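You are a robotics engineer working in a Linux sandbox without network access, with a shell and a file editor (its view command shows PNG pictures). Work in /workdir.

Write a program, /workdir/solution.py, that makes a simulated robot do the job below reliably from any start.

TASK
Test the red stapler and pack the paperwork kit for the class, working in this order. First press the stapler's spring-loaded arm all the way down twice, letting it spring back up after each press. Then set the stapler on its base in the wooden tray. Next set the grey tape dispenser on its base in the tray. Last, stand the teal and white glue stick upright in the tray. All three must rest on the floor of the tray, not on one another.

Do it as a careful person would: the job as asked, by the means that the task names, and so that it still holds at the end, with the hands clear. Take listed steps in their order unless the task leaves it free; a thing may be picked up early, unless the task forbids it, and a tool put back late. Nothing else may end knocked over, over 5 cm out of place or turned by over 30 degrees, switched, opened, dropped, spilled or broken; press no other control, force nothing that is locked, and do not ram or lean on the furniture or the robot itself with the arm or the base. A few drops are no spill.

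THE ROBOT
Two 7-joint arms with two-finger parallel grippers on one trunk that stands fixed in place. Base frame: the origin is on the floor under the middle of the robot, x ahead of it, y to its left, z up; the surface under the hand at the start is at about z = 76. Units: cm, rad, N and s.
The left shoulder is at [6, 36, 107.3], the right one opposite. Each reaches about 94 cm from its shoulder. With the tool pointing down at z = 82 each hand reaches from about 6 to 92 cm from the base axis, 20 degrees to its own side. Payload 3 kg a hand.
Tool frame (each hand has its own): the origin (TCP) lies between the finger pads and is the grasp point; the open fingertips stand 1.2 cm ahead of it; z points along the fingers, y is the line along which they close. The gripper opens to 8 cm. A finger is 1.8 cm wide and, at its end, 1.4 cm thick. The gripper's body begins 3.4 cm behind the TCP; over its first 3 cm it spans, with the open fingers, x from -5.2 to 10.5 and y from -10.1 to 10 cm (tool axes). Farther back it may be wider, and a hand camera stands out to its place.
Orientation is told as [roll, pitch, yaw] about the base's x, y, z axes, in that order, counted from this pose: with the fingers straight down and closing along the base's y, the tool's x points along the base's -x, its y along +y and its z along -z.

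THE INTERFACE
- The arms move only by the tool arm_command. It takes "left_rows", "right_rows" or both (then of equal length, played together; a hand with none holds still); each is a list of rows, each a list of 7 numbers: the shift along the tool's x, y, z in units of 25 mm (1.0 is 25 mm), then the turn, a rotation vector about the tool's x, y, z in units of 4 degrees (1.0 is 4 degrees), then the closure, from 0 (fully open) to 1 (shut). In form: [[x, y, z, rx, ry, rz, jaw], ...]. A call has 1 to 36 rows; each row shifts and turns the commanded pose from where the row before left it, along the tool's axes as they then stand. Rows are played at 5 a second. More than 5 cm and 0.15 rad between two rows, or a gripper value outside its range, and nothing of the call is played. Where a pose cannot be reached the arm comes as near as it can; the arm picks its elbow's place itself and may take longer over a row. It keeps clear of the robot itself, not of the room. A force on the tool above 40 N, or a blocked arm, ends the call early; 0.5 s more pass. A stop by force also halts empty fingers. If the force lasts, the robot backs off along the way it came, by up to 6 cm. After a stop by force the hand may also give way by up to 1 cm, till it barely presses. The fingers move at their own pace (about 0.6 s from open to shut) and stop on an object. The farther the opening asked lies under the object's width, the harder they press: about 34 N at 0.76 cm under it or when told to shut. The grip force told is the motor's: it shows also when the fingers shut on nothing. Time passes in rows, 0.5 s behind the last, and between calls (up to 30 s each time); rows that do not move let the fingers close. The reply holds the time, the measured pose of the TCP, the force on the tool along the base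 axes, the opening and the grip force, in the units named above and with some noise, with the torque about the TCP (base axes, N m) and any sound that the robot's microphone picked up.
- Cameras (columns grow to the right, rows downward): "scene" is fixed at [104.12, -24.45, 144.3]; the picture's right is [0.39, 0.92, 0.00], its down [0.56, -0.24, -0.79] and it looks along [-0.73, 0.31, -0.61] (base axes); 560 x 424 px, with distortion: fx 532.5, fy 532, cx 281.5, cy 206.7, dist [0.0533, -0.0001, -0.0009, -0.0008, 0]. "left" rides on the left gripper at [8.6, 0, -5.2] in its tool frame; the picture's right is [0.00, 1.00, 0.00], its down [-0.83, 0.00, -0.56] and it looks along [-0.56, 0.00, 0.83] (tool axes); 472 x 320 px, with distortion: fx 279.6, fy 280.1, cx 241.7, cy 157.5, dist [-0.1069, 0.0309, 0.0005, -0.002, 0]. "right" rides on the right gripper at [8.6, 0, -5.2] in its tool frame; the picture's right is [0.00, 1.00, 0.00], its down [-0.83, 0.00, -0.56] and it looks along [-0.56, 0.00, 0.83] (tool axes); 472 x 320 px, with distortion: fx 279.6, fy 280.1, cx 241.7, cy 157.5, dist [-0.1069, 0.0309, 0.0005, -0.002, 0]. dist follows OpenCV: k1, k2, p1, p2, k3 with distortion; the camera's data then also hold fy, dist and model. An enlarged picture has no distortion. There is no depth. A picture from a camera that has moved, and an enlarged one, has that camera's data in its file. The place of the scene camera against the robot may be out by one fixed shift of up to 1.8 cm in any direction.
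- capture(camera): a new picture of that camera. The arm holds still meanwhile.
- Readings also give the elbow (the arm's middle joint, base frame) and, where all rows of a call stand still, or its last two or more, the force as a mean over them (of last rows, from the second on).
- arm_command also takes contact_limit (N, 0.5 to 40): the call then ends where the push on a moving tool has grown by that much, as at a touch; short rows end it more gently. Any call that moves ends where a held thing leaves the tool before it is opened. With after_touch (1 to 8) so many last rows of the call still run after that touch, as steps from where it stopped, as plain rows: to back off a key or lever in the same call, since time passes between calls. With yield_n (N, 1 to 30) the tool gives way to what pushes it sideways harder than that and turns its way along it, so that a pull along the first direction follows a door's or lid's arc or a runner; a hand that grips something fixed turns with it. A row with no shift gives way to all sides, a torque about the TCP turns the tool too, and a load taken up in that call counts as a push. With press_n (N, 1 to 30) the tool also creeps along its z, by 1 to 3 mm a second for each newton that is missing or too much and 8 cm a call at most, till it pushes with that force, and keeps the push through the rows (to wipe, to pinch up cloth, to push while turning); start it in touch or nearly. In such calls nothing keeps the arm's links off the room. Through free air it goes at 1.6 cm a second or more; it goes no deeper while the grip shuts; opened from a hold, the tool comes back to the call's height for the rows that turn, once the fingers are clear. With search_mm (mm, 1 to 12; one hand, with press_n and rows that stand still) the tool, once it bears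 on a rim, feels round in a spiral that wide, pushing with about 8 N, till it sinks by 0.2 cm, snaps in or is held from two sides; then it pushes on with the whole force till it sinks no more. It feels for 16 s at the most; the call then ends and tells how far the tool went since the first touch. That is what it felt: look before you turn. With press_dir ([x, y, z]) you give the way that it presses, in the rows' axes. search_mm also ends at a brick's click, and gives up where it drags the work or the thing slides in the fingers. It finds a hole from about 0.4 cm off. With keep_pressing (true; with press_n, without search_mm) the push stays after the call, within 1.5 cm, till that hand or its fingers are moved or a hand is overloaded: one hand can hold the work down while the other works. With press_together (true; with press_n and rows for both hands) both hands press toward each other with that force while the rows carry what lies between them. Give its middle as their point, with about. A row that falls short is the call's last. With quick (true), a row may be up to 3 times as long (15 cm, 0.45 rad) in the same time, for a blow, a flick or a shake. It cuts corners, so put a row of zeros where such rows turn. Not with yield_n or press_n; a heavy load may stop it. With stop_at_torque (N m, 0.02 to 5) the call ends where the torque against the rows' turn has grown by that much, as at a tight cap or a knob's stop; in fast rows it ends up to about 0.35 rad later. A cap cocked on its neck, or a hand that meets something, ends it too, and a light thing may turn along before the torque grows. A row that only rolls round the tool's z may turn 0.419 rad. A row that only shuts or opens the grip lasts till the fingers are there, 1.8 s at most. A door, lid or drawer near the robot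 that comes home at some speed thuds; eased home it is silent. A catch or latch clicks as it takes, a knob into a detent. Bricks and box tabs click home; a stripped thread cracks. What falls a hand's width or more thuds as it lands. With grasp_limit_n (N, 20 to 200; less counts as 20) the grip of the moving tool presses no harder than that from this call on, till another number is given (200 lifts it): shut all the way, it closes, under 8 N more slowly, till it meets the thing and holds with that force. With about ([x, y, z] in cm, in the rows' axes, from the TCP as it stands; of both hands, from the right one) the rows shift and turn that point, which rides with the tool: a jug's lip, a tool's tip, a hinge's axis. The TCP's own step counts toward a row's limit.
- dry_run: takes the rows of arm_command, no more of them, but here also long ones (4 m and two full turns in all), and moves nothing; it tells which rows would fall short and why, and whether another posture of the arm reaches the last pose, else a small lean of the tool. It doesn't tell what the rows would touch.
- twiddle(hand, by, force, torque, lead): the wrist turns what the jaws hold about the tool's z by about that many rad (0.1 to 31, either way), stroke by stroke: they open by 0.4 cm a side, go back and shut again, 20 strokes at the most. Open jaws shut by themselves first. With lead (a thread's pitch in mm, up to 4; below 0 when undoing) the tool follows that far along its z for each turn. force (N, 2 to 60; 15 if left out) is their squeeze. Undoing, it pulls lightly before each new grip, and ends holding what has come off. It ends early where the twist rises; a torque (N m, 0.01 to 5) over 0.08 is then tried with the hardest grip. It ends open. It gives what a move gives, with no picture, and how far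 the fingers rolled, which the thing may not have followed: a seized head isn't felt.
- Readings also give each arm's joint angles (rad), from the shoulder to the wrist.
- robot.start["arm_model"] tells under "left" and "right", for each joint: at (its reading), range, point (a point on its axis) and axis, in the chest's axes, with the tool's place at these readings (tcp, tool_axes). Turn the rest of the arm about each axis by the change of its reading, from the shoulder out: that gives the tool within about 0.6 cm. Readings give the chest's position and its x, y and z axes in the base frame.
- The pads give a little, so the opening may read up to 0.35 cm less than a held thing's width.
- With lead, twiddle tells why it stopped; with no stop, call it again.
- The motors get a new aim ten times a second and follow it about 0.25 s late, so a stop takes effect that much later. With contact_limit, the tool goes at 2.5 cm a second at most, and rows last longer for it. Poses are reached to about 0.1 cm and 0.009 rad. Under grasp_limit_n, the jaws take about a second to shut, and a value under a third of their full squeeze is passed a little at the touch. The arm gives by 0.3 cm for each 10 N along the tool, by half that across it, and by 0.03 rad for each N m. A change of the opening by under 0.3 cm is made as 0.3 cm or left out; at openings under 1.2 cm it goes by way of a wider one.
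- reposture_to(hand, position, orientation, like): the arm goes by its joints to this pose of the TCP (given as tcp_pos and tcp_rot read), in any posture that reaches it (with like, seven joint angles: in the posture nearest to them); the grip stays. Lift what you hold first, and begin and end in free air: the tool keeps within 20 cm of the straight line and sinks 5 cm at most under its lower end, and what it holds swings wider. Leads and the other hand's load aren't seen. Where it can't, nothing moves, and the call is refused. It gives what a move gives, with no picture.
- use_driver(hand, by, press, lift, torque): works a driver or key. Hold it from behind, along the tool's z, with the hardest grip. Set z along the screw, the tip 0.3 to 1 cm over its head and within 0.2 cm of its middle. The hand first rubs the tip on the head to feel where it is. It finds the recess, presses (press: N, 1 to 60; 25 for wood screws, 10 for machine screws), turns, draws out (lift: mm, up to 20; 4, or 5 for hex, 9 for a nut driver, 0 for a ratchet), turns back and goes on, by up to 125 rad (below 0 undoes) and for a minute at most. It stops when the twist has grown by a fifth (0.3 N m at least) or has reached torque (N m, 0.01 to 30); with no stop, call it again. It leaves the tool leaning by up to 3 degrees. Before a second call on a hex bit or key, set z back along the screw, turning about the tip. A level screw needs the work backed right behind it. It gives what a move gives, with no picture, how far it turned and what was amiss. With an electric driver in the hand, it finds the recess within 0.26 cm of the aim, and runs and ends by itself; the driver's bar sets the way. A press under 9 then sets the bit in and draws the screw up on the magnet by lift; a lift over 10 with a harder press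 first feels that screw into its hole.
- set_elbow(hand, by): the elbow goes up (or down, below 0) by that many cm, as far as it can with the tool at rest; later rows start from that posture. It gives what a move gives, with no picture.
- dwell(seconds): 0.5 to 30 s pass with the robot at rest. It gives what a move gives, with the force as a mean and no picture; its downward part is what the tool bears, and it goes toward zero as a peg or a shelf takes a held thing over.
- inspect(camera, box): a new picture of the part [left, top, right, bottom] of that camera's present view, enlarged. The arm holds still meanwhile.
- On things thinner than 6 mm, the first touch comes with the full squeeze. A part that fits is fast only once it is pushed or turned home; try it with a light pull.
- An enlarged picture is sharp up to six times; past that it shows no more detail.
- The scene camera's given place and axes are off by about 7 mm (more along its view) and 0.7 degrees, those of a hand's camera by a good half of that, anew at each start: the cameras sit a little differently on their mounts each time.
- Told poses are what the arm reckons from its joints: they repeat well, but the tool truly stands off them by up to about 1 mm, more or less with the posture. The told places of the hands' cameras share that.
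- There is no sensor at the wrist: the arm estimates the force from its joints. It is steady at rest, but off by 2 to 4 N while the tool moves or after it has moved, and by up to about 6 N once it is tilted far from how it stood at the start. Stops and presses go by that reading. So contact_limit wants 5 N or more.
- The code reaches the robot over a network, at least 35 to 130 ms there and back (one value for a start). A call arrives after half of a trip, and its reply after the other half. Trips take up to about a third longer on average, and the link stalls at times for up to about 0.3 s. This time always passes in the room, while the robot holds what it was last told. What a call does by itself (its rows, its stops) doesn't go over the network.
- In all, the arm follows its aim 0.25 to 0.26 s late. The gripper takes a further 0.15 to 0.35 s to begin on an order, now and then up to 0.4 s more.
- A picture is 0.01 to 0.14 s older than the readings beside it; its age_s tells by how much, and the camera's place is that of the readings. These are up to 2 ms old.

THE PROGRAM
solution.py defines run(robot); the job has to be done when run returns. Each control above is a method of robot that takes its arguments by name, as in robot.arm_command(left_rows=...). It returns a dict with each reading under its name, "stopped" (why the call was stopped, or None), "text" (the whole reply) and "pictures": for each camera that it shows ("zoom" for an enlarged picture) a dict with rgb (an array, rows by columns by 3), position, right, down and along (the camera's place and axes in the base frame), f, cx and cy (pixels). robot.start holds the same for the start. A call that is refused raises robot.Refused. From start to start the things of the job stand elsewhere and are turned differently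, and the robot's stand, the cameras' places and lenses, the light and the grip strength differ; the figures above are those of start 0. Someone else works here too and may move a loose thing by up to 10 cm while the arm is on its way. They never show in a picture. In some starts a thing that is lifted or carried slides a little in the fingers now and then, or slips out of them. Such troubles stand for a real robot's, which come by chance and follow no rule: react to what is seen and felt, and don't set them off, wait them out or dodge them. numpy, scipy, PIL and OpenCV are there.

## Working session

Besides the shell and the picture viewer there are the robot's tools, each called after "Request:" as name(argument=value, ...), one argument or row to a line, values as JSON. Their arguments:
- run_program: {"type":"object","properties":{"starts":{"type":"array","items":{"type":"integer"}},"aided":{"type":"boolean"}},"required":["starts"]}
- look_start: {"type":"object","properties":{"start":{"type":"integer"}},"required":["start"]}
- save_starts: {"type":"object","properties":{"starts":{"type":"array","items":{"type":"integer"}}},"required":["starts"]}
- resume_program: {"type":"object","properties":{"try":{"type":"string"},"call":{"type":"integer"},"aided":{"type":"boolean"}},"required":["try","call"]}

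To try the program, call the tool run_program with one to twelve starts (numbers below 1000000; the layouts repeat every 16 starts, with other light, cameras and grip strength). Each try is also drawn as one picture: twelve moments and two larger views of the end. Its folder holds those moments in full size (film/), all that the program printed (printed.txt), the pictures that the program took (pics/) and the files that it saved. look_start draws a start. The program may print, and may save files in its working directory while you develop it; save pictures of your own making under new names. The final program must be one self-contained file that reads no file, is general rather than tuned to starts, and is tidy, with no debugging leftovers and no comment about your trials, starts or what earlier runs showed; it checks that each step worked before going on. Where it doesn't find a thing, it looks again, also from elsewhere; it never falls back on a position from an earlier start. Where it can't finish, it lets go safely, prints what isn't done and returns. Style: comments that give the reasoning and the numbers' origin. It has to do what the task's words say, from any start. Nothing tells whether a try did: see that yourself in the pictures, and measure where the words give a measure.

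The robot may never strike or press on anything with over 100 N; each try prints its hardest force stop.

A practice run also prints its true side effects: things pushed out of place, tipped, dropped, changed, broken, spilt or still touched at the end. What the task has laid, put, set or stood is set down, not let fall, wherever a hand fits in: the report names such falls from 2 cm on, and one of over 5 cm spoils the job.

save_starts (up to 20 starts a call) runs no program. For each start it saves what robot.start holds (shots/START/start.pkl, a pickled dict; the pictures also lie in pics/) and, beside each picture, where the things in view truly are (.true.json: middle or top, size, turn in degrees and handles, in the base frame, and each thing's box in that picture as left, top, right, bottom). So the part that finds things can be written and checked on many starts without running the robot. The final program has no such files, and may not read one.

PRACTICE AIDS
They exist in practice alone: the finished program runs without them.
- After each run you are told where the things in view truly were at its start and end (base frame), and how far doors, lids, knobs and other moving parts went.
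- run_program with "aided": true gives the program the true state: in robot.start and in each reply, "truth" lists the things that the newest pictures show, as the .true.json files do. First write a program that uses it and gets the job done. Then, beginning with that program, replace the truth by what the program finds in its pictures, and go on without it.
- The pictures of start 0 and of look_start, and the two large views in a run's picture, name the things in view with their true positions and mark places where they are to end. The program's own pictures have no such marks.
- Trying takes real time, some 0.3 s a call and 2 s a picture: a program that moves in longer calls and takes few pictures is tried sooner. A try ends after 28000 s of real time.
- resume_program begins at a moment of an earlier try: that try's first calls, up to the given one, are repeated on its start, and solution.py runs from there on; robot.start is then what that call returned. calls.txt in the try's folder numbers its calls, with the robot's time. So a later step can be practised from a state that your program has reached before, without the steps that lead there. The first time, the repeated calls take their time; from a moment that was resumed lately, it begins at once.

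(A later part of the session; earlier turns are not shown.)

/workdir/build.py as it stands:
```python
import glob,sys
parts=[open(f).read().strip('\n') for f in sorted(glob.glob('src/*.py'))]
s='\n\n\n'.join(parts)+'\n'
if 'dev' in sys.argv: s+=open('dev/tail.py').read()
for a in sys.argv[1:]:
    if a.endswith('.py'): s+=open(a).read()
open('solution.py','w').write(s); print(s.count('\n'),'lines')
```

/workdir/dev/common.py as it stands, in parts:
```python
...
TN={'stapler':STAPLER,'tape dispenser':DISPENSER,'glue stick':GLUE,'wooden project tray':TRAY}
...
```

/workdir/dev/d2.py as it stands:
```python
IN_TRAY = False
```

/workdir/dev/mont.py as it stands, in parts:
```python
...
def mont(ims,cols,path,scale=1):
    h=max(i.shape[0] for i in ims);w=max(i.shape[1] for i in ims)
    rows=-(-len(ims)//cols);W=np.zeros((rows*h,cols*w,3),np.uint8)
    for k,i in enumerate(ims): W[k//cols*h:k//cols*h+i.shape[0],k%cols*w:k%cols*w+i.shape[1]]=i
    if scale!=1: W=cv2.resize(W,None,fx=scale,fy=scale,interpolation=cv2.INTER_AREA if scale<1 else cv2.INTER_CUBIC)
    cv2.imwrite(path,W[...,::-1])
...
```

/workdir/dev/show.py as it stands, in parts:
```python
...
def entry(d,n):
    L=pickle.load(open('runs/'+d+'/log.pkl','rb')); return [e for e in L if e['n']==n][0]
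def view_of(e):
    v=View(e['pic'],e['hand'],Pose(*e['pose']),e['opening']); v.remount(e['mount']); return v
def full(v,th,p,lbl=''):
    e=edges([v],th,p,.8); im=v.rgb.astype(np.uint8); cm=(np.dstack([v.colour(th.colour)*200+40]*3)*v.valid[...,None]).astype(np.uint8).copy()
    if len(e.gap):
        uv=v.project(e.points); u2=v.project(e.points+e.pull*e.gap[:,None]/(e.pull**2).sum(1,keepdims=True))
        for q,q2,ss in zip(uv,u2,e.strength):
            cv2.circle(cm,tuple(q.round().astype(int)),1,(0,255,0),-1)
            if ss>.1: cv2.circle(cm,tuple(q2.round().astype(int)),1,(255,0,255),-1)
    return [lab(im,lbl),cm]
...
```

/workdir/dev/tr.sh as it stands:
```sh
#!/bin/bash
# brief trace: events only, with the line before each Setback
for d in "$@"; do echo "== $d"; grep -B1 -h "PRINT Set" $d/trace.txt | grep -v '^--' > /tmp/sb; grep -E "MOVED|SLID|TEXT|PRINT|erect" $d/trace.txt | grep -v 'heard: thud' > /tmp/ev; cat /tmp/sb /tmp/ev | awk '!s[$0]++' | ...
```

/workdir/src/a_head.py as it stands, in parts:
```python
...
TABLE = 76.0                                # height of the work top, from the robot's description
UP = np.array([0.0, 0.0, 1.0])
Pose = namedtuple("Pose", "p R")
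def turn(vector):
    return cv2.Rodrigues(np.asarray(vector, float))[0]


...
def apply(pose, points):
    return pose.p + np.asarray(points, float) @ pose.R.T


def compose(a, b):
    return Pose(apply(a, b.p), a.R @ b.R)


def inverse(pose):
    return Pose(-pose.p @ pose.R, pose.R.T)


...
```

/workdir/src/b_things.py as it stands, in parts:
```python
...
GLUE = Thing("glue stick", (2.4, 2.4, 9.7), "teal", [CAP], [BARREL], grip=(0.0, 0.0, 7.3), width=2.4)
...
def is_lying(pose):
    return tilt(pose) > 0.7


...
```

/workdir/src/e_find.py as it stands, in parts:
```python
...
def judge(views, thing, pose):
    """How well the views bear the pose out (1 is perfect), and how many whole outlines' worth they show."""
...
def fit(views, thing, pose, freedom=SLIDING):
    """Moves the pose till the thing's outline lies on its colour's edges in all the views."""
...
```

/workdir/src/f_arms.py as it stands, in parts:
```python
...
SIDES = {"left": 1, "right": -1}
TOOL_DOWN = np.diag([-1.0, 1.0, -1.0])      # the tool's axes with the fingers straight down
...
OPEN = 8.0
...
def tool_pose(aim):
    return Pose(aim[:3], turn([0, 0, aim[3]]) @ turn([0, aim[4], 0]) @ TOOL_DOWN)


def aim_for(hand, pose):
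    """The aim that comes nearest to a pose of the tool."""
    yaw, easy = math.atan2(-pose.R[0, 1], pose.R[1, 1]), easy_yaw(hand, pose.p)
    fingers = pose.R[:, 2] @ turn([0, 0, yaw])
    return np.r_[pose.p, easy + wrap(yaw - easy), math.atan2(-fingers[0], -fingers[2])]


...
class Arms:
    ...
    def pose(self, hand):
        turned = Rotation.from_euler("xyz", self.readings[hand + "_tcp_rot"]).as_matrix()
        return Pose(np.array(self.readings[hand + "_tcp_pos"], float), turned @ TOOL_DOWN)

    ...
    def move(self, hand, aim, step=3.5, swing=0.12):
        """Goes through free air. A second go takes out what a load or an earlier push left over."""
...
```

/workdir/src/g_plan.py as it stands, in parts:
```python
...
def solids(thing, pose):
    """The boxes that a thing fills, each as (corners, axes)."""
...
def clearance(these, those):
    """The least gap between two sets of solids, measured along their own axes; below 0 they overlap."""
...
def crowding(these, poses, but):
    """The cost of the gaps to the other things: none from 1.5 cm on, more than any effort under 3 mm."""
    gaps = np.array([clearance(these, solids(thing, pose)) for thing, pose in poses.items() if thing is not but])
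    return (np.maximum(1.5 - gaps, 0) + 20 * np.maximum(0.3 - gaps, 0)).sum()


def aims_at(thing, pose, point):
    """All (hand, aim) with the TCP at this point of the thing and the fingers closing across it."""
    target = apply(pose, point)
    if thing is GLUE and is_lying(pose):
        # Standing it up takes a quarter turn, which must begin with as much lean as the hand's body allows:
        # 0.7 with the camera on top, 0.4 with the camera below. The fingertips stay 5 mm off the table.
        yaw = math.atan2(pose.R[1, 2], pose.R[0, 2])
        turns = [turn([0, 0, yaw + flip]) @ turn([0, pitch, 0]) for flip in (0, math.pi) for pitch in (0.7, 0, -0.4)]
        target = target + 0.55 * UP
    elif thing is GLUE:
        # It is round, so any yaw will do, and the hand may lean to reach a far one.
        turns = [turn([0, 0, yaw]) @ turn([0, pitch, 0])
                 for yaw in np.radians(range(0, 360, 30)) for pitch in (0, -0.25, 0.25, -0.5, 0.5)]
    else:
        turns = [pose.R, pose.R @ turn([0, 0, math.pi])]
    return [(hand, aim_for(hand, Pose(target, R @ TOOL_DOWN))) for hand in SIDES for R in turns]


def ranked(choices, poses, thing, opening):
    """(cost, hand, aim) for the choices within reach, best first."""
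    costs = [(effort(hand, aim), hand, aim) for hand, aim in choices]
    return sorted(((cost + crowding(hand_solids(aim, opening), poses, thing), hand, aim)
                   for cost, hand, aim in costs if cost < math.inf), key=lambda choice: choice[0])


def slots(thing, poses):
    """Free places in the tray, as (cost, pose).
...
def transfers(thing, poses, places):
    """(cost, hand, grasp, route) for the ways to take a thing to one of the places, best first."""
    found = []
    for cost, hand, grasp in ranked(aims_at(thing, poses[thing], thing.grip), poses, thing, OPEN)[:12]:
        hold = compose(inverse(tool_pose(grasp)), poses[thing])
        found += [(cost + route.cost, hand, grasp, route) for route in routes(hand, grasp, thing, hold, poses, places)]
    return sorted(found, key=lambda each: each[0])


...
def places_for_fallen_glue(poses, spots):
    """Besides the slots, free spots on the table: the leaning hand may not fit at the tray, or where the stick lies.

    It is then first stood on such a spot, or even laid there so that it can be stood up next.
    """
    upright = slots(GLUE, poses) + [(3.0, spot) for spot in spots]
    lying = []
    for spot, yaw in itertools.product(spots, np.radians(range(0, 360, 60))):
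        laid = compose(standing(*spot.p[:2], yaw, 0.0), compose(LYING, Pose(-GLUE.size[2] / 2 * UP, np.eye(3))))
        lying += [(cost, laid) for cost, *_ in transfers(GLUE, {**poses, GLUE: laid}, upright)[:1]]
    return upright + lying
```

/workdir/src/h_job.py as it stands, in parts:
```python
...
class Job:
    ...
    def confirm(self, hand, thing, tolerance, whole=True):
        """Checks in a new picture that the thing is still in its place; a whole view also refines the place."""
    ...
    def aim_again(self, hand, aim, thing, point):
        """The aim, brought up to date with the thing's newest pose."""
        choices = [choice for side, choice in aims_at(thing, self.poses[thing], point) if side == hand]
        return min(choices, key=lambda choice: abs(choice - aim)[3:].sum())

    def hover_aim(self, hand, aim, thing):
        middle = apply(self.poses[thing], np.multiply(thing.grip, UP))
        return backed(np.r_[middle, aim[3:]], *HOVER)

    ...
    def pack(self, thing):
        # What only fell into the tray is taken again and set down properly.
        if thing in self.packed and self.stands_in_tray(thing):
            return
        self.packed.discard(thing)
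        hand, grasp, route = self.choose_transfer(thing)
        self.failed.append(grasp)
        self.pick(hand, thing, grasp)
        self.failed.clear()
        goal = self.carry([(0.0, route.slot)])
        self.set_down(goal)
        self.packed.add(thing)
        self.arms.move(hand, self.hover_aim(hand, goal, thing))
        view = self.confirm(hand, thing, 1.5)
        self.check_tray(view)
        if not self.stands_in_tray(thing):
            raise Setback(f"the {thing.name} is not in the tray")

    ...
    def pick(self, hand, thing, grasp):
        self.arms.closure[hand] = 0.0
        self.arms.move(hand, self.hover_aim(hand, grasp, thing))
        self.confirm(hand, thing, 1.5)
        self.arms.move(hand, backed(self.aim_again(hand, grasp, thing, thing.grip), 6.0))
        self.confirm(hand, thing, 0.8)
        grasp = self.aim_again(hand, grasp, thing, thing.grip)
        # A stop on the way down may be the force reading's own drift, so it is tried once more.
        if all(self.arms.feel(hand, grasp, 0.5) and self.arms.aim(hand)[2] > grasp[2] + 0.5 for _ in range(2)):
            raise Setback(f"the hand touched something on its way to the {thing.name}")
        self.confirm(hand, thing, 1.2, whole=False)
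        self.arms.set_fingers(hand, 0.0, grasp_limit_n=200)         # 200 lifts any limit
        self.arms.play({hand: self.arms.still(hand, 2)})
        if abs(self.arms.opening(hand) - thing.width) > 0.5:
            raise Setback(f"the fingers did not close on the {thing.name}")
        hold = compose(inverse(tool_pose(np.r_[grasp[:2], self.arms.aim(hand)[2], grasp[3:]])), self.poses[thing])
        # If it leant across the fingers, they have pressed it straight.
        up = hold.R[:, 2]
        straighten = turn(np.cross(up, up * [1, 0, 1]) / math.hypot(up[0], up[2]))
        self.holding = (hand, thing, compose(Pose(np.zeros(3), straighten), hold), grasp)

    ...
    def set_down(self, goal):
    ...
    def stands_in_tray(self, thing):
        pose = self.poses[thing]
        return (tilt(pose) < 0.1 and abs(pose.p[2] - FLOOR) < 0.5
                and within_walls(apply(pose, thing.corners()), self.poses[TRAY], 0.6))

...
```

```bash
cd /workdir && bash dev/tr.sh runs/019_start115 runs/019_start117 runs/019_start119 | cut -c1-150
```

```text
== runs/019_start115
84 119.5 SLID glue stick [ 0.05 -0.05  2.39] tilt 24 [76.4, 86.6] 2.4
85 121.1 SLID glue stick [ 4.07 -3.26  4.64] tilt 90 [75.6, 78.9] 7.97
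86 122.5 TEXT INJECT topple [66.83 10.17 76.92]
86 122.5 PRINT Setback: toppled (injected)
117 163.2 feel True dz [ 0.06 -0.03  2.29] [-1.0, -0.5, -0.1]
117 163.2 PRINT Setback: the hand touched something on its way to the glue stick
148 209.3 feel True dz [ 0.01 -0.01  2.31] [0.2, 0.0, 2.1]
148 209.3 PRINT Setback: the hand touched something on its way to the glue stick
178 250.3 feel True dz [-0.04 -0.07  2.25] [2.7, 0.2, 1.2]
178 250.3 PRINT Setback: the hand touched something on its way to the glue stick
210 299.5 feel True dz [ 0.09 -0.04  2.31] [-0.4, -0.1, 1.3]
210 299.5 PRINT Setback: the hand touched something on its way to the glue stick
240 340.1 feel True dz [-0.02  0.01  2.26] [0.3, -1.1, 2.1]
240 340.1 PRINT Setback: the hand touched something on its way to the glue stick
272 390.7 feel True dz [ 0.1  -0.03  2.29] [-0.1, -0.2, 0.6]
272 390.7 PRINT Setback: the hand touched something on its way to the glue stick
302 432.1 feel True dz [0.06 0.04 2.24] [2.1, -1.4, 1.3]
302 432.1 PRINT Setback: the hand touched something on its way to the glue stick
304 434.2 PRINT Stopped, as the glue stick gave one setback after another. Not done: set the glue stick in the tray.
== runs/019_start117
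95 125.0 SLID glue stick [0.27 0.1  2.36] tilt 24 [76.4, 86.6] 2.41
96 126.6 SLID glue stick [-2.95  3.81  4.73] tilt 90 [75.5, 79.0] 7.99
97 128.1 TEXT INJECT topple [65.8   5.97 76.97]
97 128.1 PRINT Setback: toppled (injected)
128 170.8 MOVED glue stick [70.1, 2.7, 77.3] 52.0 -> [69.7, 2.4, 77.3] 57.0 tilt 90
142 190.2   fit check_tray tray 0.72 (0.30) shift 0.60 err [-0.34  0.24  0.  ] 1
142 190.2 PRINT Setback: the glue stick is not in the tray
169 228.2   fit confirm glue stick 0.17 (1.00) shift 0.57 err [ 3.24  3.85 -0.13] 0
169 228.2 PRINT Setback: the glue stick is not where it was
204 276.8 SEEN-SLIDE [-2.22 -0.    1.39] [  0.   -13.54   0.  ] err [ 0.64  0.01 -1.41] 0
207 281.4 SLID glue stick [1.6  0.   1.92] tilt 62 [83.0, 90.5] 2.38
209 284.5 SLID glue stick [ 1.6  -0.03  1.86] tilt 35 [81.5, 91.4] 2.38
211 287.1 SLID glue stick [ 1.63 -0.06  1.89] tilt 13 [80.9, 91.1] 2.38
215 291.8   fit check_tray tray 0.72 (0.55) shift 0.35 err [-0.04  0.11  0.  ] -0
215 291.8 PRINT Setback: the glue stick met something on its way down
216 298.7 SLID glue stick [ 1.58 -0.    1.84] tilt 90 [83.9, 87.4] 2.41
254 357.1 SEEN-SLIDE [-2.22  0.    1.44] [ -0.   -13.55  -0.  ] err [ 0.62  0.06 -1.5 ] 0
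257 361.8 SLID glue stick [ 1.55 -0.02  1.94] tilt 63 [83.1, 90.4] 2.38
259 364.8 SLID glue stick [ 1.52 -0.02  1.99] tilt 36 [81.8, 91.5] 2.38
261 367.4 SLID glue stick [1.6  0.04 1.88] tilt 14 [81.0, 91.2] 2.38
265 372.2   fit check_tray tray 0.63 (0.59) shift 0.30 err [-0.19  0.08  0.  ] 0
265 372.2 PRINT Setback: the glue stick met something on its way down
266 379.2 SLID glue stick [1.54 0.02 1.89] tilt 91 [84.0, 87.2] 2.41
268 388.1 MOVED glue stick [49.9, -18.7, 77.3] 89.0 -> [49.8, -19.2, 77.2] 89.0 tilt 90
304 437.5 SEEN-SLIDE [-2.22 -0.    1.47] [ -0.   -13.52  -0.  ] err [ 0.67 -0.05 -1.53] 0
307 442.0 SLID glue stick [ 1.59 -0.02  2.01] tilt 63 [83.0, 90.6] 2.38
309 444.9 SLID glue stick [ 1.62 -0.04  1.98] tilt 36 [81.5, 91.4] 2.38
311 447.4 SLID glue stick [ 1.66 -0.01  1.93] tilt 13 [80.9, 91.2] 2.38
315 452.0   fit check_tray tray 0.60 (0.58) shift 0.74 err [0.1  0.06 0.  ] -2
315 452.0 PRINT Setback: the glue stick met something on its way down
316 458.9 SLID glue stick [ 1.63 -0.06  2.03] tilt 90 [84.0, 87.5] 2.38
318 468.2 MOVED glue stick [49.8, -19.3, 77.3] 90.0 -> [49.8, -19.8, 77.2] 90.0 tilt 90
354 515.8 SEEN-SLIDE [-2.22 -0.    1.53] [ -0.   -13.59   0.  ] err [ 0.64  0.03 -1.59] 0
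357 520.4 SLID glue stick [1.58 0.03 2.07] tilt 65 [83.2, 90.3] 2.38
359 523.4 SLID glue stick [ 1.64 -0.01  2.02] tilt 39 [81.8, 91.4] 2.38
361 526.3 SLID glue stick [ 1.66 -0.03  1.99] tilt 14 [81.0, 91.2] 2.38
365 531.1   fit check_tray tray 0.71 (0.55) shift 0.38 err [-0.05  0.12  0.  ] -0
365 531.1 PRINT Setback: the glue stick met something on its way down
366 538.5 SLID glue stick [1.61 0.03 2.02] tilt 91 [84.1, 87.5] 2.38
404 594.0 SEEN-SLIDE [-2.22 -0.    1.47] [ -0.   -13.53  -0.  ] err [ 0.58  0.03 -1.48] 0
407 598.4 SLID glue stick [1.52 0.01 1.99] tilt 65 [83.2, 90.1] 2.38
409 601.3 SLID glue stick [ 1.54 -0.07  2.04] tilt 39 [81.9, 91.4] 2.38
411 604.3 SLID glue stick [ 1.61 -0.01  2.01] tilt 14 [81.0, 91.1] 2.38
415 609.1   fit check_tray tray 0.74 (0.55) shift 0.39 err [-0.03  0.09  0.  ] -0
415 609.1 PRINT Setback: the glue stick met something on its way down
416 616.4 SLID glue stick [1.58 0.02 1.94] tilt 90 [84.1, 87.2] 2.41
421 629.7 PRINT Stopped, as the glue stick gave one setback after another. Not done: set the glue stick in the tray.
== runs/019_start119
70 95.4 SEEN-SLIDE [-1.21  0.01 -0.45] [  0.   -13.58  -0.  ] err [0.11 0.11 0.26] 0
73 98.8 SLID tape dispenser [-1.5  -0.09  0.48] tilt 14 [78.6, 89.4] 5.81
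76 103.0 SLID tape dispenser [-1.51 -0.05  0.36] tilt 10 [76.9, 86.6] 5.8
77 104.6 SLID tape dispenser [-1.51 -0.06  0.35] tilt 7 [76.8, 85.8] 5.8
79 107.7 SLID tape dispenser [-1.51 -0.08  0.24] tilt 0 [76.6, 83.9] 5.8
94 124.9 SLID glue stick [ 0.02 -0.01  2.53] tilt 24 [76.3, 86.6] 2.41
95 126.4 SLID glue stick [-4.93  1.73  4.73] tilt 90 [75.5, 79.0] 8.01
96 127.8 TEXT INJECT topple [ 61.58 -20.97  77.03]
96 127.8 PRINT Setback: toppled (injected)
127 169.8   fit confirm glue stick 0.02 (0.81) shift 0.65 err [-0.48  0.01 -0.13] 0
127 169.8 PRINT Setback: the glue stick is not where it was
158 211.5   fit confirm glue stick 0.02 (1.00) shift 2.44 err [ 0.71 -2.14 -0.13] 0
158 211.5 PRINT Setback: the glue stick is not where it was
189 256.9   fit confirm glue stick 0.01 (0.79) shift 0.72 err [-0.52 -0.22 -0.13] 0
189 256.9 PRINT Setback: the glue stick is not where it was
236 323.7   fit check_tray tray 0.00 (0.00) shift 0.00 err [-0.07 -0.21  0.  ] 0
236 323.7 PRINT Setback: the glue stick is not in the tray
276 375.1 TEXT stopped in row 13 (right hand): the force on the tool passed its limit at 40 N (the readings are from after the stop); the commanded po
281 379.8 SEEN-SLIDE [-2.21 -0.    1.73] [  0.   -13.96  -0.  ] err [-0.24  0.52 -1.63] 0
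284 383.5 SLID glue stick [ 1.71 -0.02  2.06] tilt 69 [83.3, 90.0] 2.4
286 385.8 SLID glue stick [ 1.8  -0.04  2.01] tilt 49 [82.4, 91.4] 2.4
288 387.7 SLID glue stick [ 1.74 -0.01  2.  ] tilt 32 [81.6, 91.7] 2.4
290 389.7 SLID glue stick [ 1.76 -0.03  1.92] tilt 15 [81.0, 91.2] 2.4
294 394.5   fit check_tray tray 0.91 (0.50) shift 0.39 err [-0.02  0.09  0.  ] 1
294 394.5 PRINT Setback: the glue stick met something on its way down
295 402.6 SLID glue stick [1.68 0.08 1.99] tilt 73 [83.3, 89.4] 2.41
296 405.3 SLID glue stick [1.76 0.06 1.99] tilt 90 [83.6, 87.2] 2.41
334 464.9 SEEN-SLIDE [-2.22  0.    1.54] [  0.   -13.73  -0.  ] err [-0.23  0.49 -1.56] 0
337 468.5 SLID glue stick [1.69 0.09 1.84] tilt 69 [83.2, 89.9] 2.4
339 470.6 SLID glue stick [1.75 0.05 1.91] tilt 49 [82.3, 91.3] 2.4
341 472.5 SLID glue stick [1.73 0.02 1.84] tilt 31 [81.6, 91.6] 2.4
343 474.4 SLID glue stick [1.71 0.   1.81] tilt 14 [81.0, 91.2] 2.4
347 479.1   fit check_tray tray 0.92 (0.53) shift 0.50 err [-0.09  0.17  0.  ] 1
347 479.1 PRINT Setback: the glue stick met something on its way down
348 487.1 SLID glue stick [1.69 0.09 1.91] tilt 73 [83.3, 89.4] 2.41
349 489.7 SLID glue stick [1.67 0.16 1.87] tilt 91 [83.6, 87.2] 2.41
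387 551.2 SEEN-SLIDE [-2.2   0.    1.83] [ -0.   -13.92   0.  ] err [-0.17  0.51 -1.79] 0
390 554.9 SLID glue stick [1.84 0.01 2.07] tilt 70 [83.4, 90.0] 2.38
392 557.3 SLID glue stick [1.76 0.01 2.  ] tilt 49 [82.6, 91.5] 2.38
394 559.1 SLID glue stick [1.81 0.04 2.07] tilt 32 [81.7, 91.8] 2.38
396 561.2 SLID glue stick [ 1.78 -0.01  2.06] tilt 14 [81.1, 91.4] 2.36
400 566.1   fit check_tray tray 0.94 (0.52) shift 0.53 err [-0.08  0.21  0.  ] 1
400 566.1 PRINT Setback: the glue stick met something on its way down
401 574.2 SLID glue stick [1.78 0.05 2.04] tilt 74 [83.5, 89.5] 2.4
402 576.9 SLID glue stick [1.77 0.04 2.02] tilt 91 [83.8, 87.4] 2.4
404 586.3 MOVED glue stick [44.2, -43.7, 77.2] 30.0 -> [43.8, -43.9, 77.3] 30.0 tilt 90
407 590.4 PRINT Stopped, as the glue stick gave one setback after another. Not done: set the glue stick in the tray.
```

```bash
cd /workdir && grep -E "> pick|locate (glue|tray|stapler|tape)|feel True|END" runs/019_start115/trace.txt | sed -n 5,60p | cut -c1-220; ls runs/019_start115 runs/019_start115/film
```

```text
30 42.3 > pick left stapler [49.   12.49 80.   -1.98 -0.  ]
45 63.9 feel True dz [-0.04 -0.03  0.61] [-0.9, -1.6, -0.4]
51 73.3 > pick right tape dispenser [ 52.96 -30.8   80.15   1.94  -0.  ]
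68 98.4 feel True dz [-0.02  0.04  0.6 ] [1.9, 1.5, -4.7]
74 105.7 > pick left glue stick [66.84 10.03 83.3  -0.   -0.  ]
98 132.3   locate glue stick 0.88 (3.00) [66.15  9.26 77.17] tilt 90 up [-0.81 -0.59  0.  ] err [-0.06 -0.01 -0.13] 0
109 144.6   locate tape dispenser 0.73 (3.00) [ 48.69 -10.61  76.6 ] tilt 0 up [0. 0. 1.] err [ 0.09 -0.01 -0.  ] 1
109 144.6   locate stapler 0.83 (3.00) [47.8  -2.07 76.6 ] tilt 0 up [0. 0. 1.] err [-0.1   0.13 -0.  ] 1
109 144.6   locate tray 0.77 (1.92) [51.11 -6.59 76.  ] tilt 0 up [0. 0. 1.] err [0.21 0.11 0.  ] 0
111 154.3 > pick left glue stick [60.27  4.93 77.72 -2.51 -0.  ]
116 162.1 feel True dz [ 0.11 -0.04  2.3 ] [-0.4, 0.2, 0.9]
117 163.2 feel True dz [ 0.06 -0.03  2.29] [-1.0, -0.5, -0.1]
129 176.5   locate glue stick 0.90 (3.00) [66.16  9.26 77.17] tilt 90 up [-0.8  -0.59  0.  ] err [-0.05 -0.02 -0.13] 0
140 190.6   locate tape dispenser 0.72 (3.00) [ 48.69 -10.63  76.6 ] tilt 0 up [0. 0. 1.] err [ 0.09 -0.03 -0.  ] 1
140 190.6   locate stapler 0.85 (3.00) [47.8  -2.09 76.6 ] tilt 0 up [0. 0. 1.] err [-0.1   0.11 -0.  ] 1
140 190.6   locate tray 0.76 (1.91) [51.06 -6.59 76.  ] tilt 0 up [0. 0. 1.] err [0.16 0.11 0.  ] 0
142 199.3 > pick left glue stick [60.28  4.93 77.72 -2.51 -0.  ]
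147 208.2 feel True dz [0.   0.01 2.31] [-0.1, -0.3, 2.4]
148 209.3 feel True dz [ 0.01 -0.01  2.31] [0.2, 0.0, 2.1]
160 223.3   locate glue stick 0.90 (3.00) [66.16  9.22 77.17] tilt 90 up [-0.81 -0.59  0.  ] err [-0.05 -0.04 -0.13] 0
171 236.3   locate tape dispenser 0.72 (3.00) [ 48.67 -10.64  76.6 ] tilt 0 up [0. 0. 1.] err [ 0.07 -0.04 -0.  ] 0
171 236.3   locate stapler 0.85 (3.00) [47.79 -2.1  76.6 ] tilt 0 up [0. 0. 1.] err [-0.11  0.1  -0.  ] 1
171 236.3   locate tray 0.76 (1.92) [51.06 -6.61 76.  ] tilt 0 up [0. 0. 1.] err [0.16 0.09 0.  ] 0
172 236.3 > pick right glue stick [60.27  4.92 77.72  3.77 -0.  ]
177 249.3 feel True dz [-0.03 -0.08  2.25] [2.1, 2.0, 1.5]
178 250.3 feel True dz [-0.04 -0.07  2.25] [2.7, 0.2, 1.2]
191 268.1   locate glue stick 0.89 (3.00) [66.15  9.26 77.17] tilt 90 up [-0.8  -0.59  0.  ] err [-0.05 -0.02 -0.13] 0
202 280.7   locate tape dispenser 0.72 (3.00) [ 48.67 -10.63  76.6 ] tilt 0 up [0. 0. 1.] err [ 0.07 -0.03 -0.  ] 1
202 280.7   locate stapler 0.85 (3.00) [47.8  -2.09 76.6 ] tilt 0 up [0. 0. 1.] err [-0.1   0.11 -0.  ] 1
202 280.7   locate tray 0.72 (1.92) [51.09 -6.58 76.  ] tilt 0 up [0. 0. 1.] err [0.19 0.12 0.  ] 0
204 290.5 > pick left glue stick [60.27  4.93 77.72 -2.51 -0.  ]
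209 298.5 feel True dz [0.06 0.   2.31] [-1.2, 0.3, 1.6]
210 299.5 feel True dz [ 0.09 -0.04  2.31] [-0.4, -0.1, 1.3]
222 312.9   locate glue stick 0.89 (3.00) [66.15  9.23 77.17] tilt 90 up [-0.81 -0.59  0.  ] err [-0.06 -0.04 -0.13] 0
233 326.2   locate tape dispenser 0.71 (3.00) [ 48.67 -10.65  76.6 ] tilt 0 up [0. 0. 1.] err [ 0.07 -0.05 -0.  ] 0
233 326.2   locate stapler 0.85 (3.00) [47.81 -2.09 76.6 ] tilt 0 up [0. 0. 1.] err [-0.09  0.11 -0.  ] 1
233 326.2   locate tray 0.75 (1.91) [51.08 -6.6  76.  ] tilt 0 up [0. 0. 1.] err [0.18 0.1  0.  ] 0
234 326.2 > pick right glue stick [60.26  4.92 77.72  3.77 -0.  ]
239 339.0 feel True dz [-0.03 -0.01  2.26] [0.8, -0.7, 1.6]
240 340.1 feel True dz [-0.02  0.01  2.26] [0.3, -1.1, 2.1]
253 358.9   locate glue stick 0.90 (3.00) [66.12  9.29 77.17] tilt 90 up [-0.8 -0.6  0. ] err [-0.07 -0.01 -0.13] 0
264 372.1   locate tape dispenser 0.73 (3.00) [ 48.67 -10.64  76.6 ] tilt 0 up [0. 0. 1.] err [ 0.07 -0.04 -0.  ] 0
264 372.1   locate stapler 0.85 (3.00) [47.79 -2.12 76.6 ] tilt 0 up [0. 0. 1.] err [-0.11  0.08 -0.  ] 1
264 372.1   locate tray 0.73 (1.92) [51.05 -6.61 76.  ] tilt 0 up [0. 0. 1.] err [0.15 0.09 0.  ] 0
266 380.3 > pick left glue stick [60.27  4.92 77.72 -2.5  -0.  ]
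271 389.6 feel True dz [ 0.12 -0.02  2.31] [-0.1, -0.4, 0.6]
272 390.7 feel True dz [ 0.1  -0.03  2.29] [-0.1, -0.2, 0.6]
284 404.1   locate glue stick 0.91 (3.00) [66.2   9.21 77.17] tilt 90 up [-0.81 -0.59  0.  ] err [-0.03 -0.04 -0.13] 0
295 417.6   locate tape dispenser 0.73 (3.00) [ 48.68 -10.64  76.6 ] tilt 0 up [0. 0. 1.] err [ 0.08 -0.04 -0.  ] 1
295 417.6   locate stapler 0.85 (3.00) [47.78 -2.09 76.6 ] tilt 0 up [0. 0. 1.] err [-0.12  0.11 -0.  ] 1
295 417.6   locate tray 0.75 (1.92) [51.05 -6.6  76.  ] tilt 0 up [0. 0. 1.] err [0.15 0.1  0.  ] 0
296 417.6 > pick right glue stick [60.29  4.92 77.72  3.77 -0.  ]
301 430.9 feel True dz [0.06 0.07 2.25] [0.4, 0.0, 2.3]
302 432.1 feel True dz [0.06 0.04 2.24] [2.1, -1.4, 1.3]
304 434.2 END cpu 53.8 {'stapler': ([47.9, -2.2, 78.2], 0), 'tape dispenser': ([48.6, -10.6, 80.2], 0), 'glue stick': ([62.3, 6.4, 77.3], 90), 'wooden project tray': ([50.9, -6.7, 77.4], 0)}
runs/019_start115:
calls.txt
film
film.png
log.pkl
pics
printed.txt
solution.py
trace.txt

runs/019_start115/film:
00_0s.png
01_28s.png
02_46s.png
03_73s.png
04_98s.png
05_127s.png
06_154s.png
07_199s.png
08_249s.png
09_310s.png
10_370s.png
11_434s.png
```

```bash
cd /workdir && cat > dev/show2.py <<'E'
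from show import *
ims=[]
for a in sys.argv[1:]:
    d,n,t=a.split(':'); e=entry(d,int(n)); v=view_of(e); name=[k for k in TN if k.startswith(t)][0]; th=TN[name]
    p=Pose(*e['poses'][th.name]); j=judge([v],th,p); s=fit([v],th,p); ims+=full(v,th,p,'%s at %.2f fit %.2f (%.2f)'%(a[4:],j.score,s.score,s.shown))
mont(ims,4 if len(ims)>4 else 2,'pics/m.png',.8 if len(ims)>4 else 1)
E
python3 dev/show2.py 019_start114:161:glue 019_start117:169:glue 019_start119:127:glue 019_start119:158:glue
```

```text
(no output)
```

View /workdir/pics/m.png

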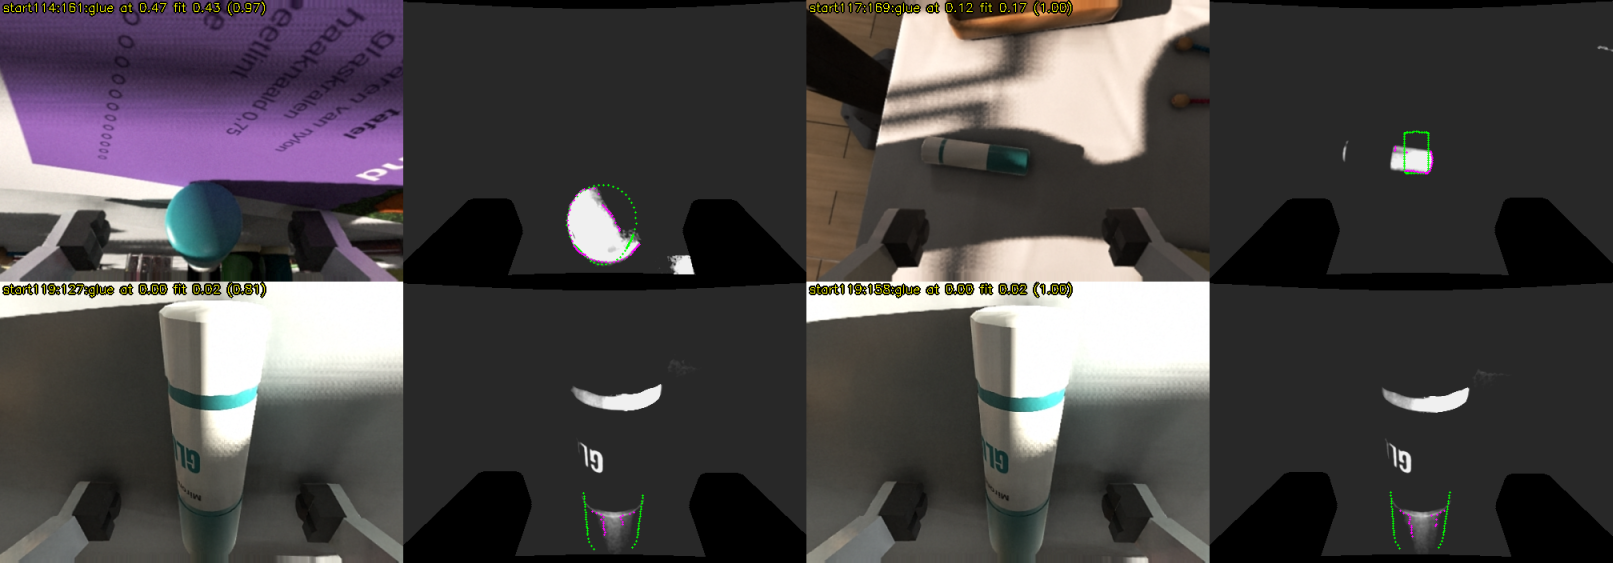

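```bash
cd /workdir && awk '$1>=225 && $1<=282' runs/019_start119/trace.txt | cut -c1-330; sed -n 270,279p runs/019_start119/calls.txt | cut -c1-200; awk '$1>=128 && $1<=169' runs/019_start117/trace.txt | cut -c1-200
```

```text
225 305.8   fit check_hold glue stick 0.87 (0.52) shift 0.64 err [ 0.15 -0.1  -0.41] 0
225 305.8   fit check_tray tray 0.87 (0.33) shift 1.07 err [-0.75  0.05  0.  ] 2
227 308.7   fit check_hold glue stick 0.79 (0.54) shift 0.66 err [ 0.09 -0.09 -0.46] 0
227 308.7   fit check_tray tray 0.00 (0.00) shift 0.00 err [-0.07 -0.21  0.  ] 0
229 311.6   fit check_hold glue stick 0.72 (0.52) shift 0.63 err [ 0.13 -0.16 -0.45] 0
229 311.6   fit check_tray tray 0.00 (0.00) shift 0.00 err [-0.07 -0.21  0.  ] 0
231 314.4   fit check_hold glue stick 0.73 (0.52) shift 0.60 err [ 0.15 -0.1  -0.43] 0
231 314.4   fit check_tray tray 0.00 (0.00) shift 0.00 err [-0.07 -0.21  0.  ] 0
231 314.4 > set_down [ 43.71 -41.56  78.16  -1.05   0.7 ]
232 320.0 feel True dz [-0.    0.    0.57] [3.5, -2.9, 2.1]
232 320.0 > let_go
236 323.7   fit confirm glue stick 0.94 (1.00) shift 0.85 err [-0.12  0.13 -0.03] 0
236 323.7   fit check_tray tray 0.00 (0.00) shift 0.00 err [-0.07 -0.21  0.  ] 0
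236 323.7 PRINT Setback: the glue stick is not in the tray
236 323.7 > recover glue stick
238 325.8 > find glue stick
248 334.3   locate glue stick 0.93 (3.00) [ 46.67 -47.42  77.17] tilt 90 up [-0.47  0.88  0.  ] err [-0.2  -0.04 -0.03] 0
248 334.3 > inspect
259 346.4 > find tape dispenser
259 346.4   locate tape dispenser 0.80 (2.92) [57.61  1.43 76.6 ] tilt 0 up [0. 0. 1.] err [ 0.01 -0.07 -0.  ] 1
259 346.4 > find stapler
259 346.4   locate stapler 0.89 (3.00) [53.97  9.29 76.6 ] tilt 0 up [0. 0. 1.] err [-0.23 -0.11 -0.  ] 1
259 346.4 > find glue stick
259 346.4   locate glue stick 0.91 (0.99) [ 45.36 -48.85  77.17] tilt 90 up [-0.29  0.96  0.  ] err [-0.66 -1.11 -0.03] 0
270 360.4   locate glue stick 0.93 (3.00) [ 46.69 -47.38  77.17] tilt 90 up [-0.47  0.88  0.  ] err [-0.21 -0.01 -0.03] 0
270 360.4 > find tray
270 360.4   locate tray 0.93 (1.99) [53.63  3.8  76.  ] tilt 0 up [0. 0. 1.] err [-0.07 -0.2   0.  ] 0
270 360.4 > pack glue stick
271 360.4 > pick right glue stick [ 43.23 -40.95  77.72   2.06   0.7 ]
273 370.2   fit confirm glue stick 0.94 (1.00) shift 0.14 err [-0.09 -0.01 -0.03] 0
275 371.5   fit confirm glue stick 0.96 (1.00) shift 0.10 err [-0.04  0.   -0.03] 0
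276 375.1 TEXT stopped in row 13 (right hand): the force on the tool passed its limit at 40 N (the readings are from after the stop); the commanded pose is now the measured one
276 375.1 feel True dz [-0.09  0.   -0.06] [-4.6, -1.9, -0.6]
277 375.1   fit confirm glue stick 0.79 (0.57) shift 0.23 err [-0.04  0.01 -0.03] 0
279 377.9 > carry
280 379.8 HELD glue stick [1.69 0.05 1.99] tilt 90 [81.3, 84.7] 2.4
281 379.8   fit check_hold glue stick 0.00 (0.00) shift 0.00 err [-0.02  0.14 -0.06] 0
281 379.8   fit check_tray tray 0.00 (0.00) shift 0.00 err [-0.07 -0.2   0.  ] 0
281 379.8 SEEN-SLIDE [-2.21 -0.    1.73] [  0.   -13.96  -0.  ] err [-0.24  0.52 -1.63] 0
270 360.5 s capture
271 367.2 s dry_run
272 370.2 s arm_command
273 370.3 s capture
274 371.5 s arm_command
275 371.6 s capture
276 375.1 s arm_command
277 375.2 s capture
278 376.8 s arm_command
279 377.9 s arm_command
128 170.8 MOVED glue stick [70.1, 2.7, 77.3] 52.0 -> [69.7, 2.4, 77.3] 57.0 tilt 90
129 171.8 > carry
130 173.7 HELD glue stick [ 2.76 -0.08  0.55] tilt 90 [80.9, 84.4] 2.35
131 173.7   fit check_hold glue stick 0.00 (0.00) shift 0.00 err [ 0.3  -0.11 -0.05] 0
131 173.7   fit check_tray tray 0.00 (0.00) shift 0.19 err [-0.15 -0.08  0.  ] 1
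133 175.8   fit check_hold glue stick 0.00 (0.00) shift 0.00 err [ 0.33 -0.03 -0.11] 0
133 175.8   fit check_tray tray 0.94 (0.08) shift 0.25 err [-0.04  0.06  0.  ] 0
135 177.8   fit check_hold glue stick 0.00 (0.00) shift 0.00 err [ 0.41 -0.07 -0.11] 0
135 177.8   fit check_tray tray 0.88 (0.16) shift 1.15 err [0.43 0.46 0.  ] 1
137 180.0   fit check_hold glue stick 0.00 (0.00) shift 0.00 err [ 0.34  0.06 -0.12] 0
137 180.0   fit check_tray tray 0.34 (0.05) shift 1.02 err [0.13 0.15 0.  ] 2
137 180.0 > set_down [ 52.46 -19.    77.77  -0.     0.  ]
138 185.7 feel True dz [0.03 0.06 0.55] [-0.1, -0.5, 1.1]
138 185.7 > let_go
142 190.2   fit confirm glue stick 0.74 (1.00) shift 0.28 err [ 0.1  -0.05 -0.13] 0
142 190.2   fit check_tray tray 0.72 (0.30) shift 0.60 err [-0.34  0.24  0.  ] 1
142 190.2 PRINT Setback: the glue stick is not in the tray
142 190.2 > recover glue stick
144 192.1 > find glue stick
154 200.2   locate glue stick 0.85 (3.00) [ 44.83 -19.56  77.17] tilt 90 up [1.   0.09 0.  ] err [-0.04 -0.24 -0.13] 0
154 200.2 > inspect
165 213.1 > find tape dispenser
165 213.1   locate tape dispenser 0.67 (2.98) [45.76  7.92 76.6 ] tilt 0 up [0. 0. 1.] err [ 0.06 -0.08 -0.  ] 1
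165 213.1 > find stapler
165 213.1   locate stapler 0.83 (3.00) [53.93 10.33 76.6 ] tilt 0 up [0. 0. 1.] err [-0.17  0.03 -0.  ] 0
165 213.1 > find glue stick
165 213.1   locate glue stick 0.51 (3.00) [ 51.87 -10.41  77.17] tilt 90 up [ 0.14 -0.99  0.  ] err [ 2.87  3.69 -0.13] 0
165 213.1 > find tray
165 213.1   locate tray 0.86 (2.08) [50.09  6.12 76.  ] tilt 0 up [0. 0. 1.] err [-0.11 -0.18  0.  ] 0
165 213.1 > pack glue stick
167 223.7 > pick right glue stick [ 52.92 -17.63  77.72  -1.43   0.7 ]
169 228.2   fit confirm glue stick 0.17 (1.00) shift 0.57 err [ 3.24  3.85 -0.13] 0
169 228.2 PRINT Setback: the glue stick is not where it was
169 228.2 > recover glue stick
```

```bash
cd /workdir && python3 - <<'E'
p='src/g_plan.py'; s=open(p).read()
def rep(a,b):
    global s
    assert s.count(a)==1,(a,s.count(a)); s=s.replace(a,b)
rep('''    """The cost of the gaps to the other things: none from 1.5 cm on, more than any effort under 3 mm."""
    gaps = np.array([clearance(these, solids(thing, pose)) for thing, pose in poses.items() if thing is not but])
''','''    """The cost of the gaps to the table and the other things: none from 1.5 cm on, above any effort under 3 mm."""
    gaps = np.array([min(points[:, 2].min() for points, _ in these) - TABLE]
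                    + [clearance(these, solids(thing, pose)) for thing, pose in poses.items() if thing is not but])
''')
a=s.index("def aims_at("); b=s.index("def ranked(")
s=s[:a]+'''def aims_at(thing, pose, point):
    """All (hand, aim) with the TCP at this point of the thing and the fingers closing across it."""
    target = apply(pose, point)
    if thing is not GLUE:
        tools = [Pose(target, pose.R @ turn([0, 0, flip]) @ TOOL_DOWN) for flip in (0, math.pi)]
    elif not is_lying(pose):
        # It is round, so any yaw will do, and the hand may lean to reach a far one.
        tools = [tool_pose(np.r_[target, yaw, pitch])
                 for yaw in np.radians(range(0, 360, 30)) for pitch in (0, -0.25, 0.25, -0.5, 0.5)]
    else:
        # Standing it up takes a quarter turn, which must begin with as much lean as the hand's body allows:
        # 0.7 with the camera on top, 0.4 with the camera below. The TCP stays so high that the fingertips
        # clear the table by 5 mm. Where the cap is hemmed in, the stick can be moved by its foot first.
        yaw = math.atan2(pose.R[1, 2], pose.R[0, 2])
        leans = [(target, 0.7, 0.85), (target, 0.0, 0.55), (target, -0.4, 0.8), (apply(pose, 2.0 * UP), 0.0, 0.55)]
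        tools = [tool_pose(np.r_[spot + lift * UP, yaw + flip, pitch])
                 for flip in (0, math.pi) for spot, pitch, lift in leans]
    return [(hand, aim_for(hand, tool)) for hand in SIDES for tool in tools]


def spread(pose):
    """How wide the fingers open to take a thing. Down at the table, the less room they need the better."""
    return GLUE.width + 2.0 if is_lying(pose) else OPEN


'''+s[b:]
rep('''    found = []
    for cost, hand, grasp in ranked(aims_at(thing, poses[thing], thing.grip), poses, thing, OPEN)[:12]:
        hold = compose(inverse(tool_pose(grasp)), poses[thing])
''','''    found, pose = [], poses[thing]
    for cost, hand, grasp in ranked(aims_at(thing, pose, thing.grip), poses, thing, spread(pose))[:12]:
        hold = compose(inverse(tool_pose(grasp)), pose)
''')
rep('''        lying += [(cost, laid) for cost,''','''        lying += [(cost + 2.0, laid) for cost,''')
open(p,'w').write(s)

p='src/h_job.py'; s=open(p).read()
rep('''        return min(choices, key=lambda choice: abs(choice - aim)[3:].sum())''',
    '''        return min(choices, key=lambda choice: abs(choice - aim) @ [0.01, 0.01, 0.01, 1.0, 1.0])''')
rep('''        self.set_down(goal)
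        self.packed.add(thing)
''','''        self.set_down(goal)
        if self.stands_in_tray(thing):
            self.packed.add(thing)
''')
rep('''        self.arms.closure[hand] = 0.0
        self.arms.move(hand, self.hover_aim(hand, grasp, thing))
''','''        self.arms.closure[hand] = 1 - spread(self.poses[thing]) / OPEN
        self.arms.move(hand, self.hover_aim(hand, grasp, thing))
''')
rep('''        self.confirm(hand, thing, 1.2, whole=False)
''','''        if not is_lying(self.poses[thing]):                         # seen that flat, a lying cap only mirrors
            self.confirm(hand, thing, 1.2, whole=False)
''')
open(p,'w').write(s)
E
grep -n "spread" src/*.py; python3 build.py dev dev/topple.py dev/d2.py; cat dev/t22.py | head -30
```

```text
src/c_view.py:72:            for key, (hue, spread, full) in COLOURS.items():
src/c_view.py:75:                gate = 0.5 + (tint * math.tan(math.radians(spread)) + 0.01 - off) / (0.14 * tint + 0.01)
src/d_mount.py:66:    spread = np.tile([0.3] * 3 + [0.006] * 3, 2)        # the stated errors, for each axis
src/d_mount.py:69:        return dict(zip(own, (x * spread).reshape(2, 6)))
src/g_plan.py:68:def spread(pose):
src/g_plan.py:138:    for cost, hand, grasp in ranked(aims_at(thing, pose, thing.grip), poses, thing, spread(pose))[:12]:
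src/h_job.py:232:        self.arms.closure[hand] = 1 - spread(self.poses[thing]) / OPEN
1394 lines
# offline: options for a lying glue stick, from logged states
from show import *
import time
for d,n in (('018_start113',104),('018_start114',128),('018_start117',111),('018_start118',106),('018_start119',137)):
    L=pickle.load(open('runs/'+d+'/log.pkl','rb')); e=[x for x in L if x['n']>=n][0]; P={t:Pose(*e['poses'][t.name]) for t in TN.values()}
    spots=[Pose(*[x for x in L if len(x['poses'])==4][0]['poses'][t.name]) for t in KIT]; t0=time.time(); pl=places_for_fallen_glue(P,spots); o=transfers(GLUE,P,pl); print(d,len(pl),len(o),'%.1fs'%(time.time()-t0))
    for c,h,g,r in o[:3]: print('  %.1f'%c,h,g,r.goal,'lying' if is_lying(r.slot) else 'up')
```

```bash
cd /workdir && sed -i 's/def spread(pose)/def gape(pose)/; s/thing, spread(pose))/thing, gape(pose))/' src/g_plan.py && sed -i 's/1 - spread(self.poses/1 - gape(self.poses/' src/h_job.py && python3 build.py dev dev/topple.py dev/d2.py && python3 dev/t22.py
```

```text
1394 lines
018_start113 25 28 3.4s
  14.6 left [65.69 12.17 77.72 -1.49 -0.  ] [53.   27.63 77.72 -1.05  0.  ] lying
  15.1 left [65.69 12.17 77.72 -1.49 -0.  ] [51.58 25.16 77.72 -0.   -0.  ] lying
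  15.6 left [65.69 12.17 77.72 -1.49 -0.  ] [55.85 27.63 77.72 -2.09  0.  ] lying
018_start114 20 3 1.6s
  12.5 left [83.92 17.9  77.97 -1.15 -0.4 ] [55.96  8.23 83.9   0.5   1.17] up
  12.7 left [83.92 17.9  77.97 -1.15 -0.4 ] [55.67  8.53 83.9   1.03  1.17] up
  12.8 left [83.92 17.9  77.97 -1.15 -0.4 ] [59.1   6.46 83.9   1.03  1.17] up
018_start117 25 48 3.2s
  16.3 right [68.23  3.68 77.72  2.73 -0.  ] [ 47.17 -18.98  77.72   3.14  -0.  ] lying
  16.5 right [68.23  3.68 77.72  2.73 -0.  ] [ 48.6  -16.51  77.72   2.09  -0.  ] lying
  16.8 right [68.23  3.68 77.72  2.73 -0.  ] [ 52.87 -18.98  77.72   0.    -0.  ] lying
018_start118 22 0 2.4s
018_start119 25 44 3.7s
  14.1 right [ 60.56 -18.1   77.72   1.83  -0.  ] [ 43.5  -46.11  77.72   1.05   0.  ] lying
  14.1 right [ 59.22 -12.97  77.72   1.83  -0.  ] [ 46.15 -41.52  77.72   1.05   0.  ] lying
  14.2 right [ 59.22 -12.97  77.72   1.83  -0.  ] [ 43.7  -41.52  77.72   2.09   0.  ] lying
```

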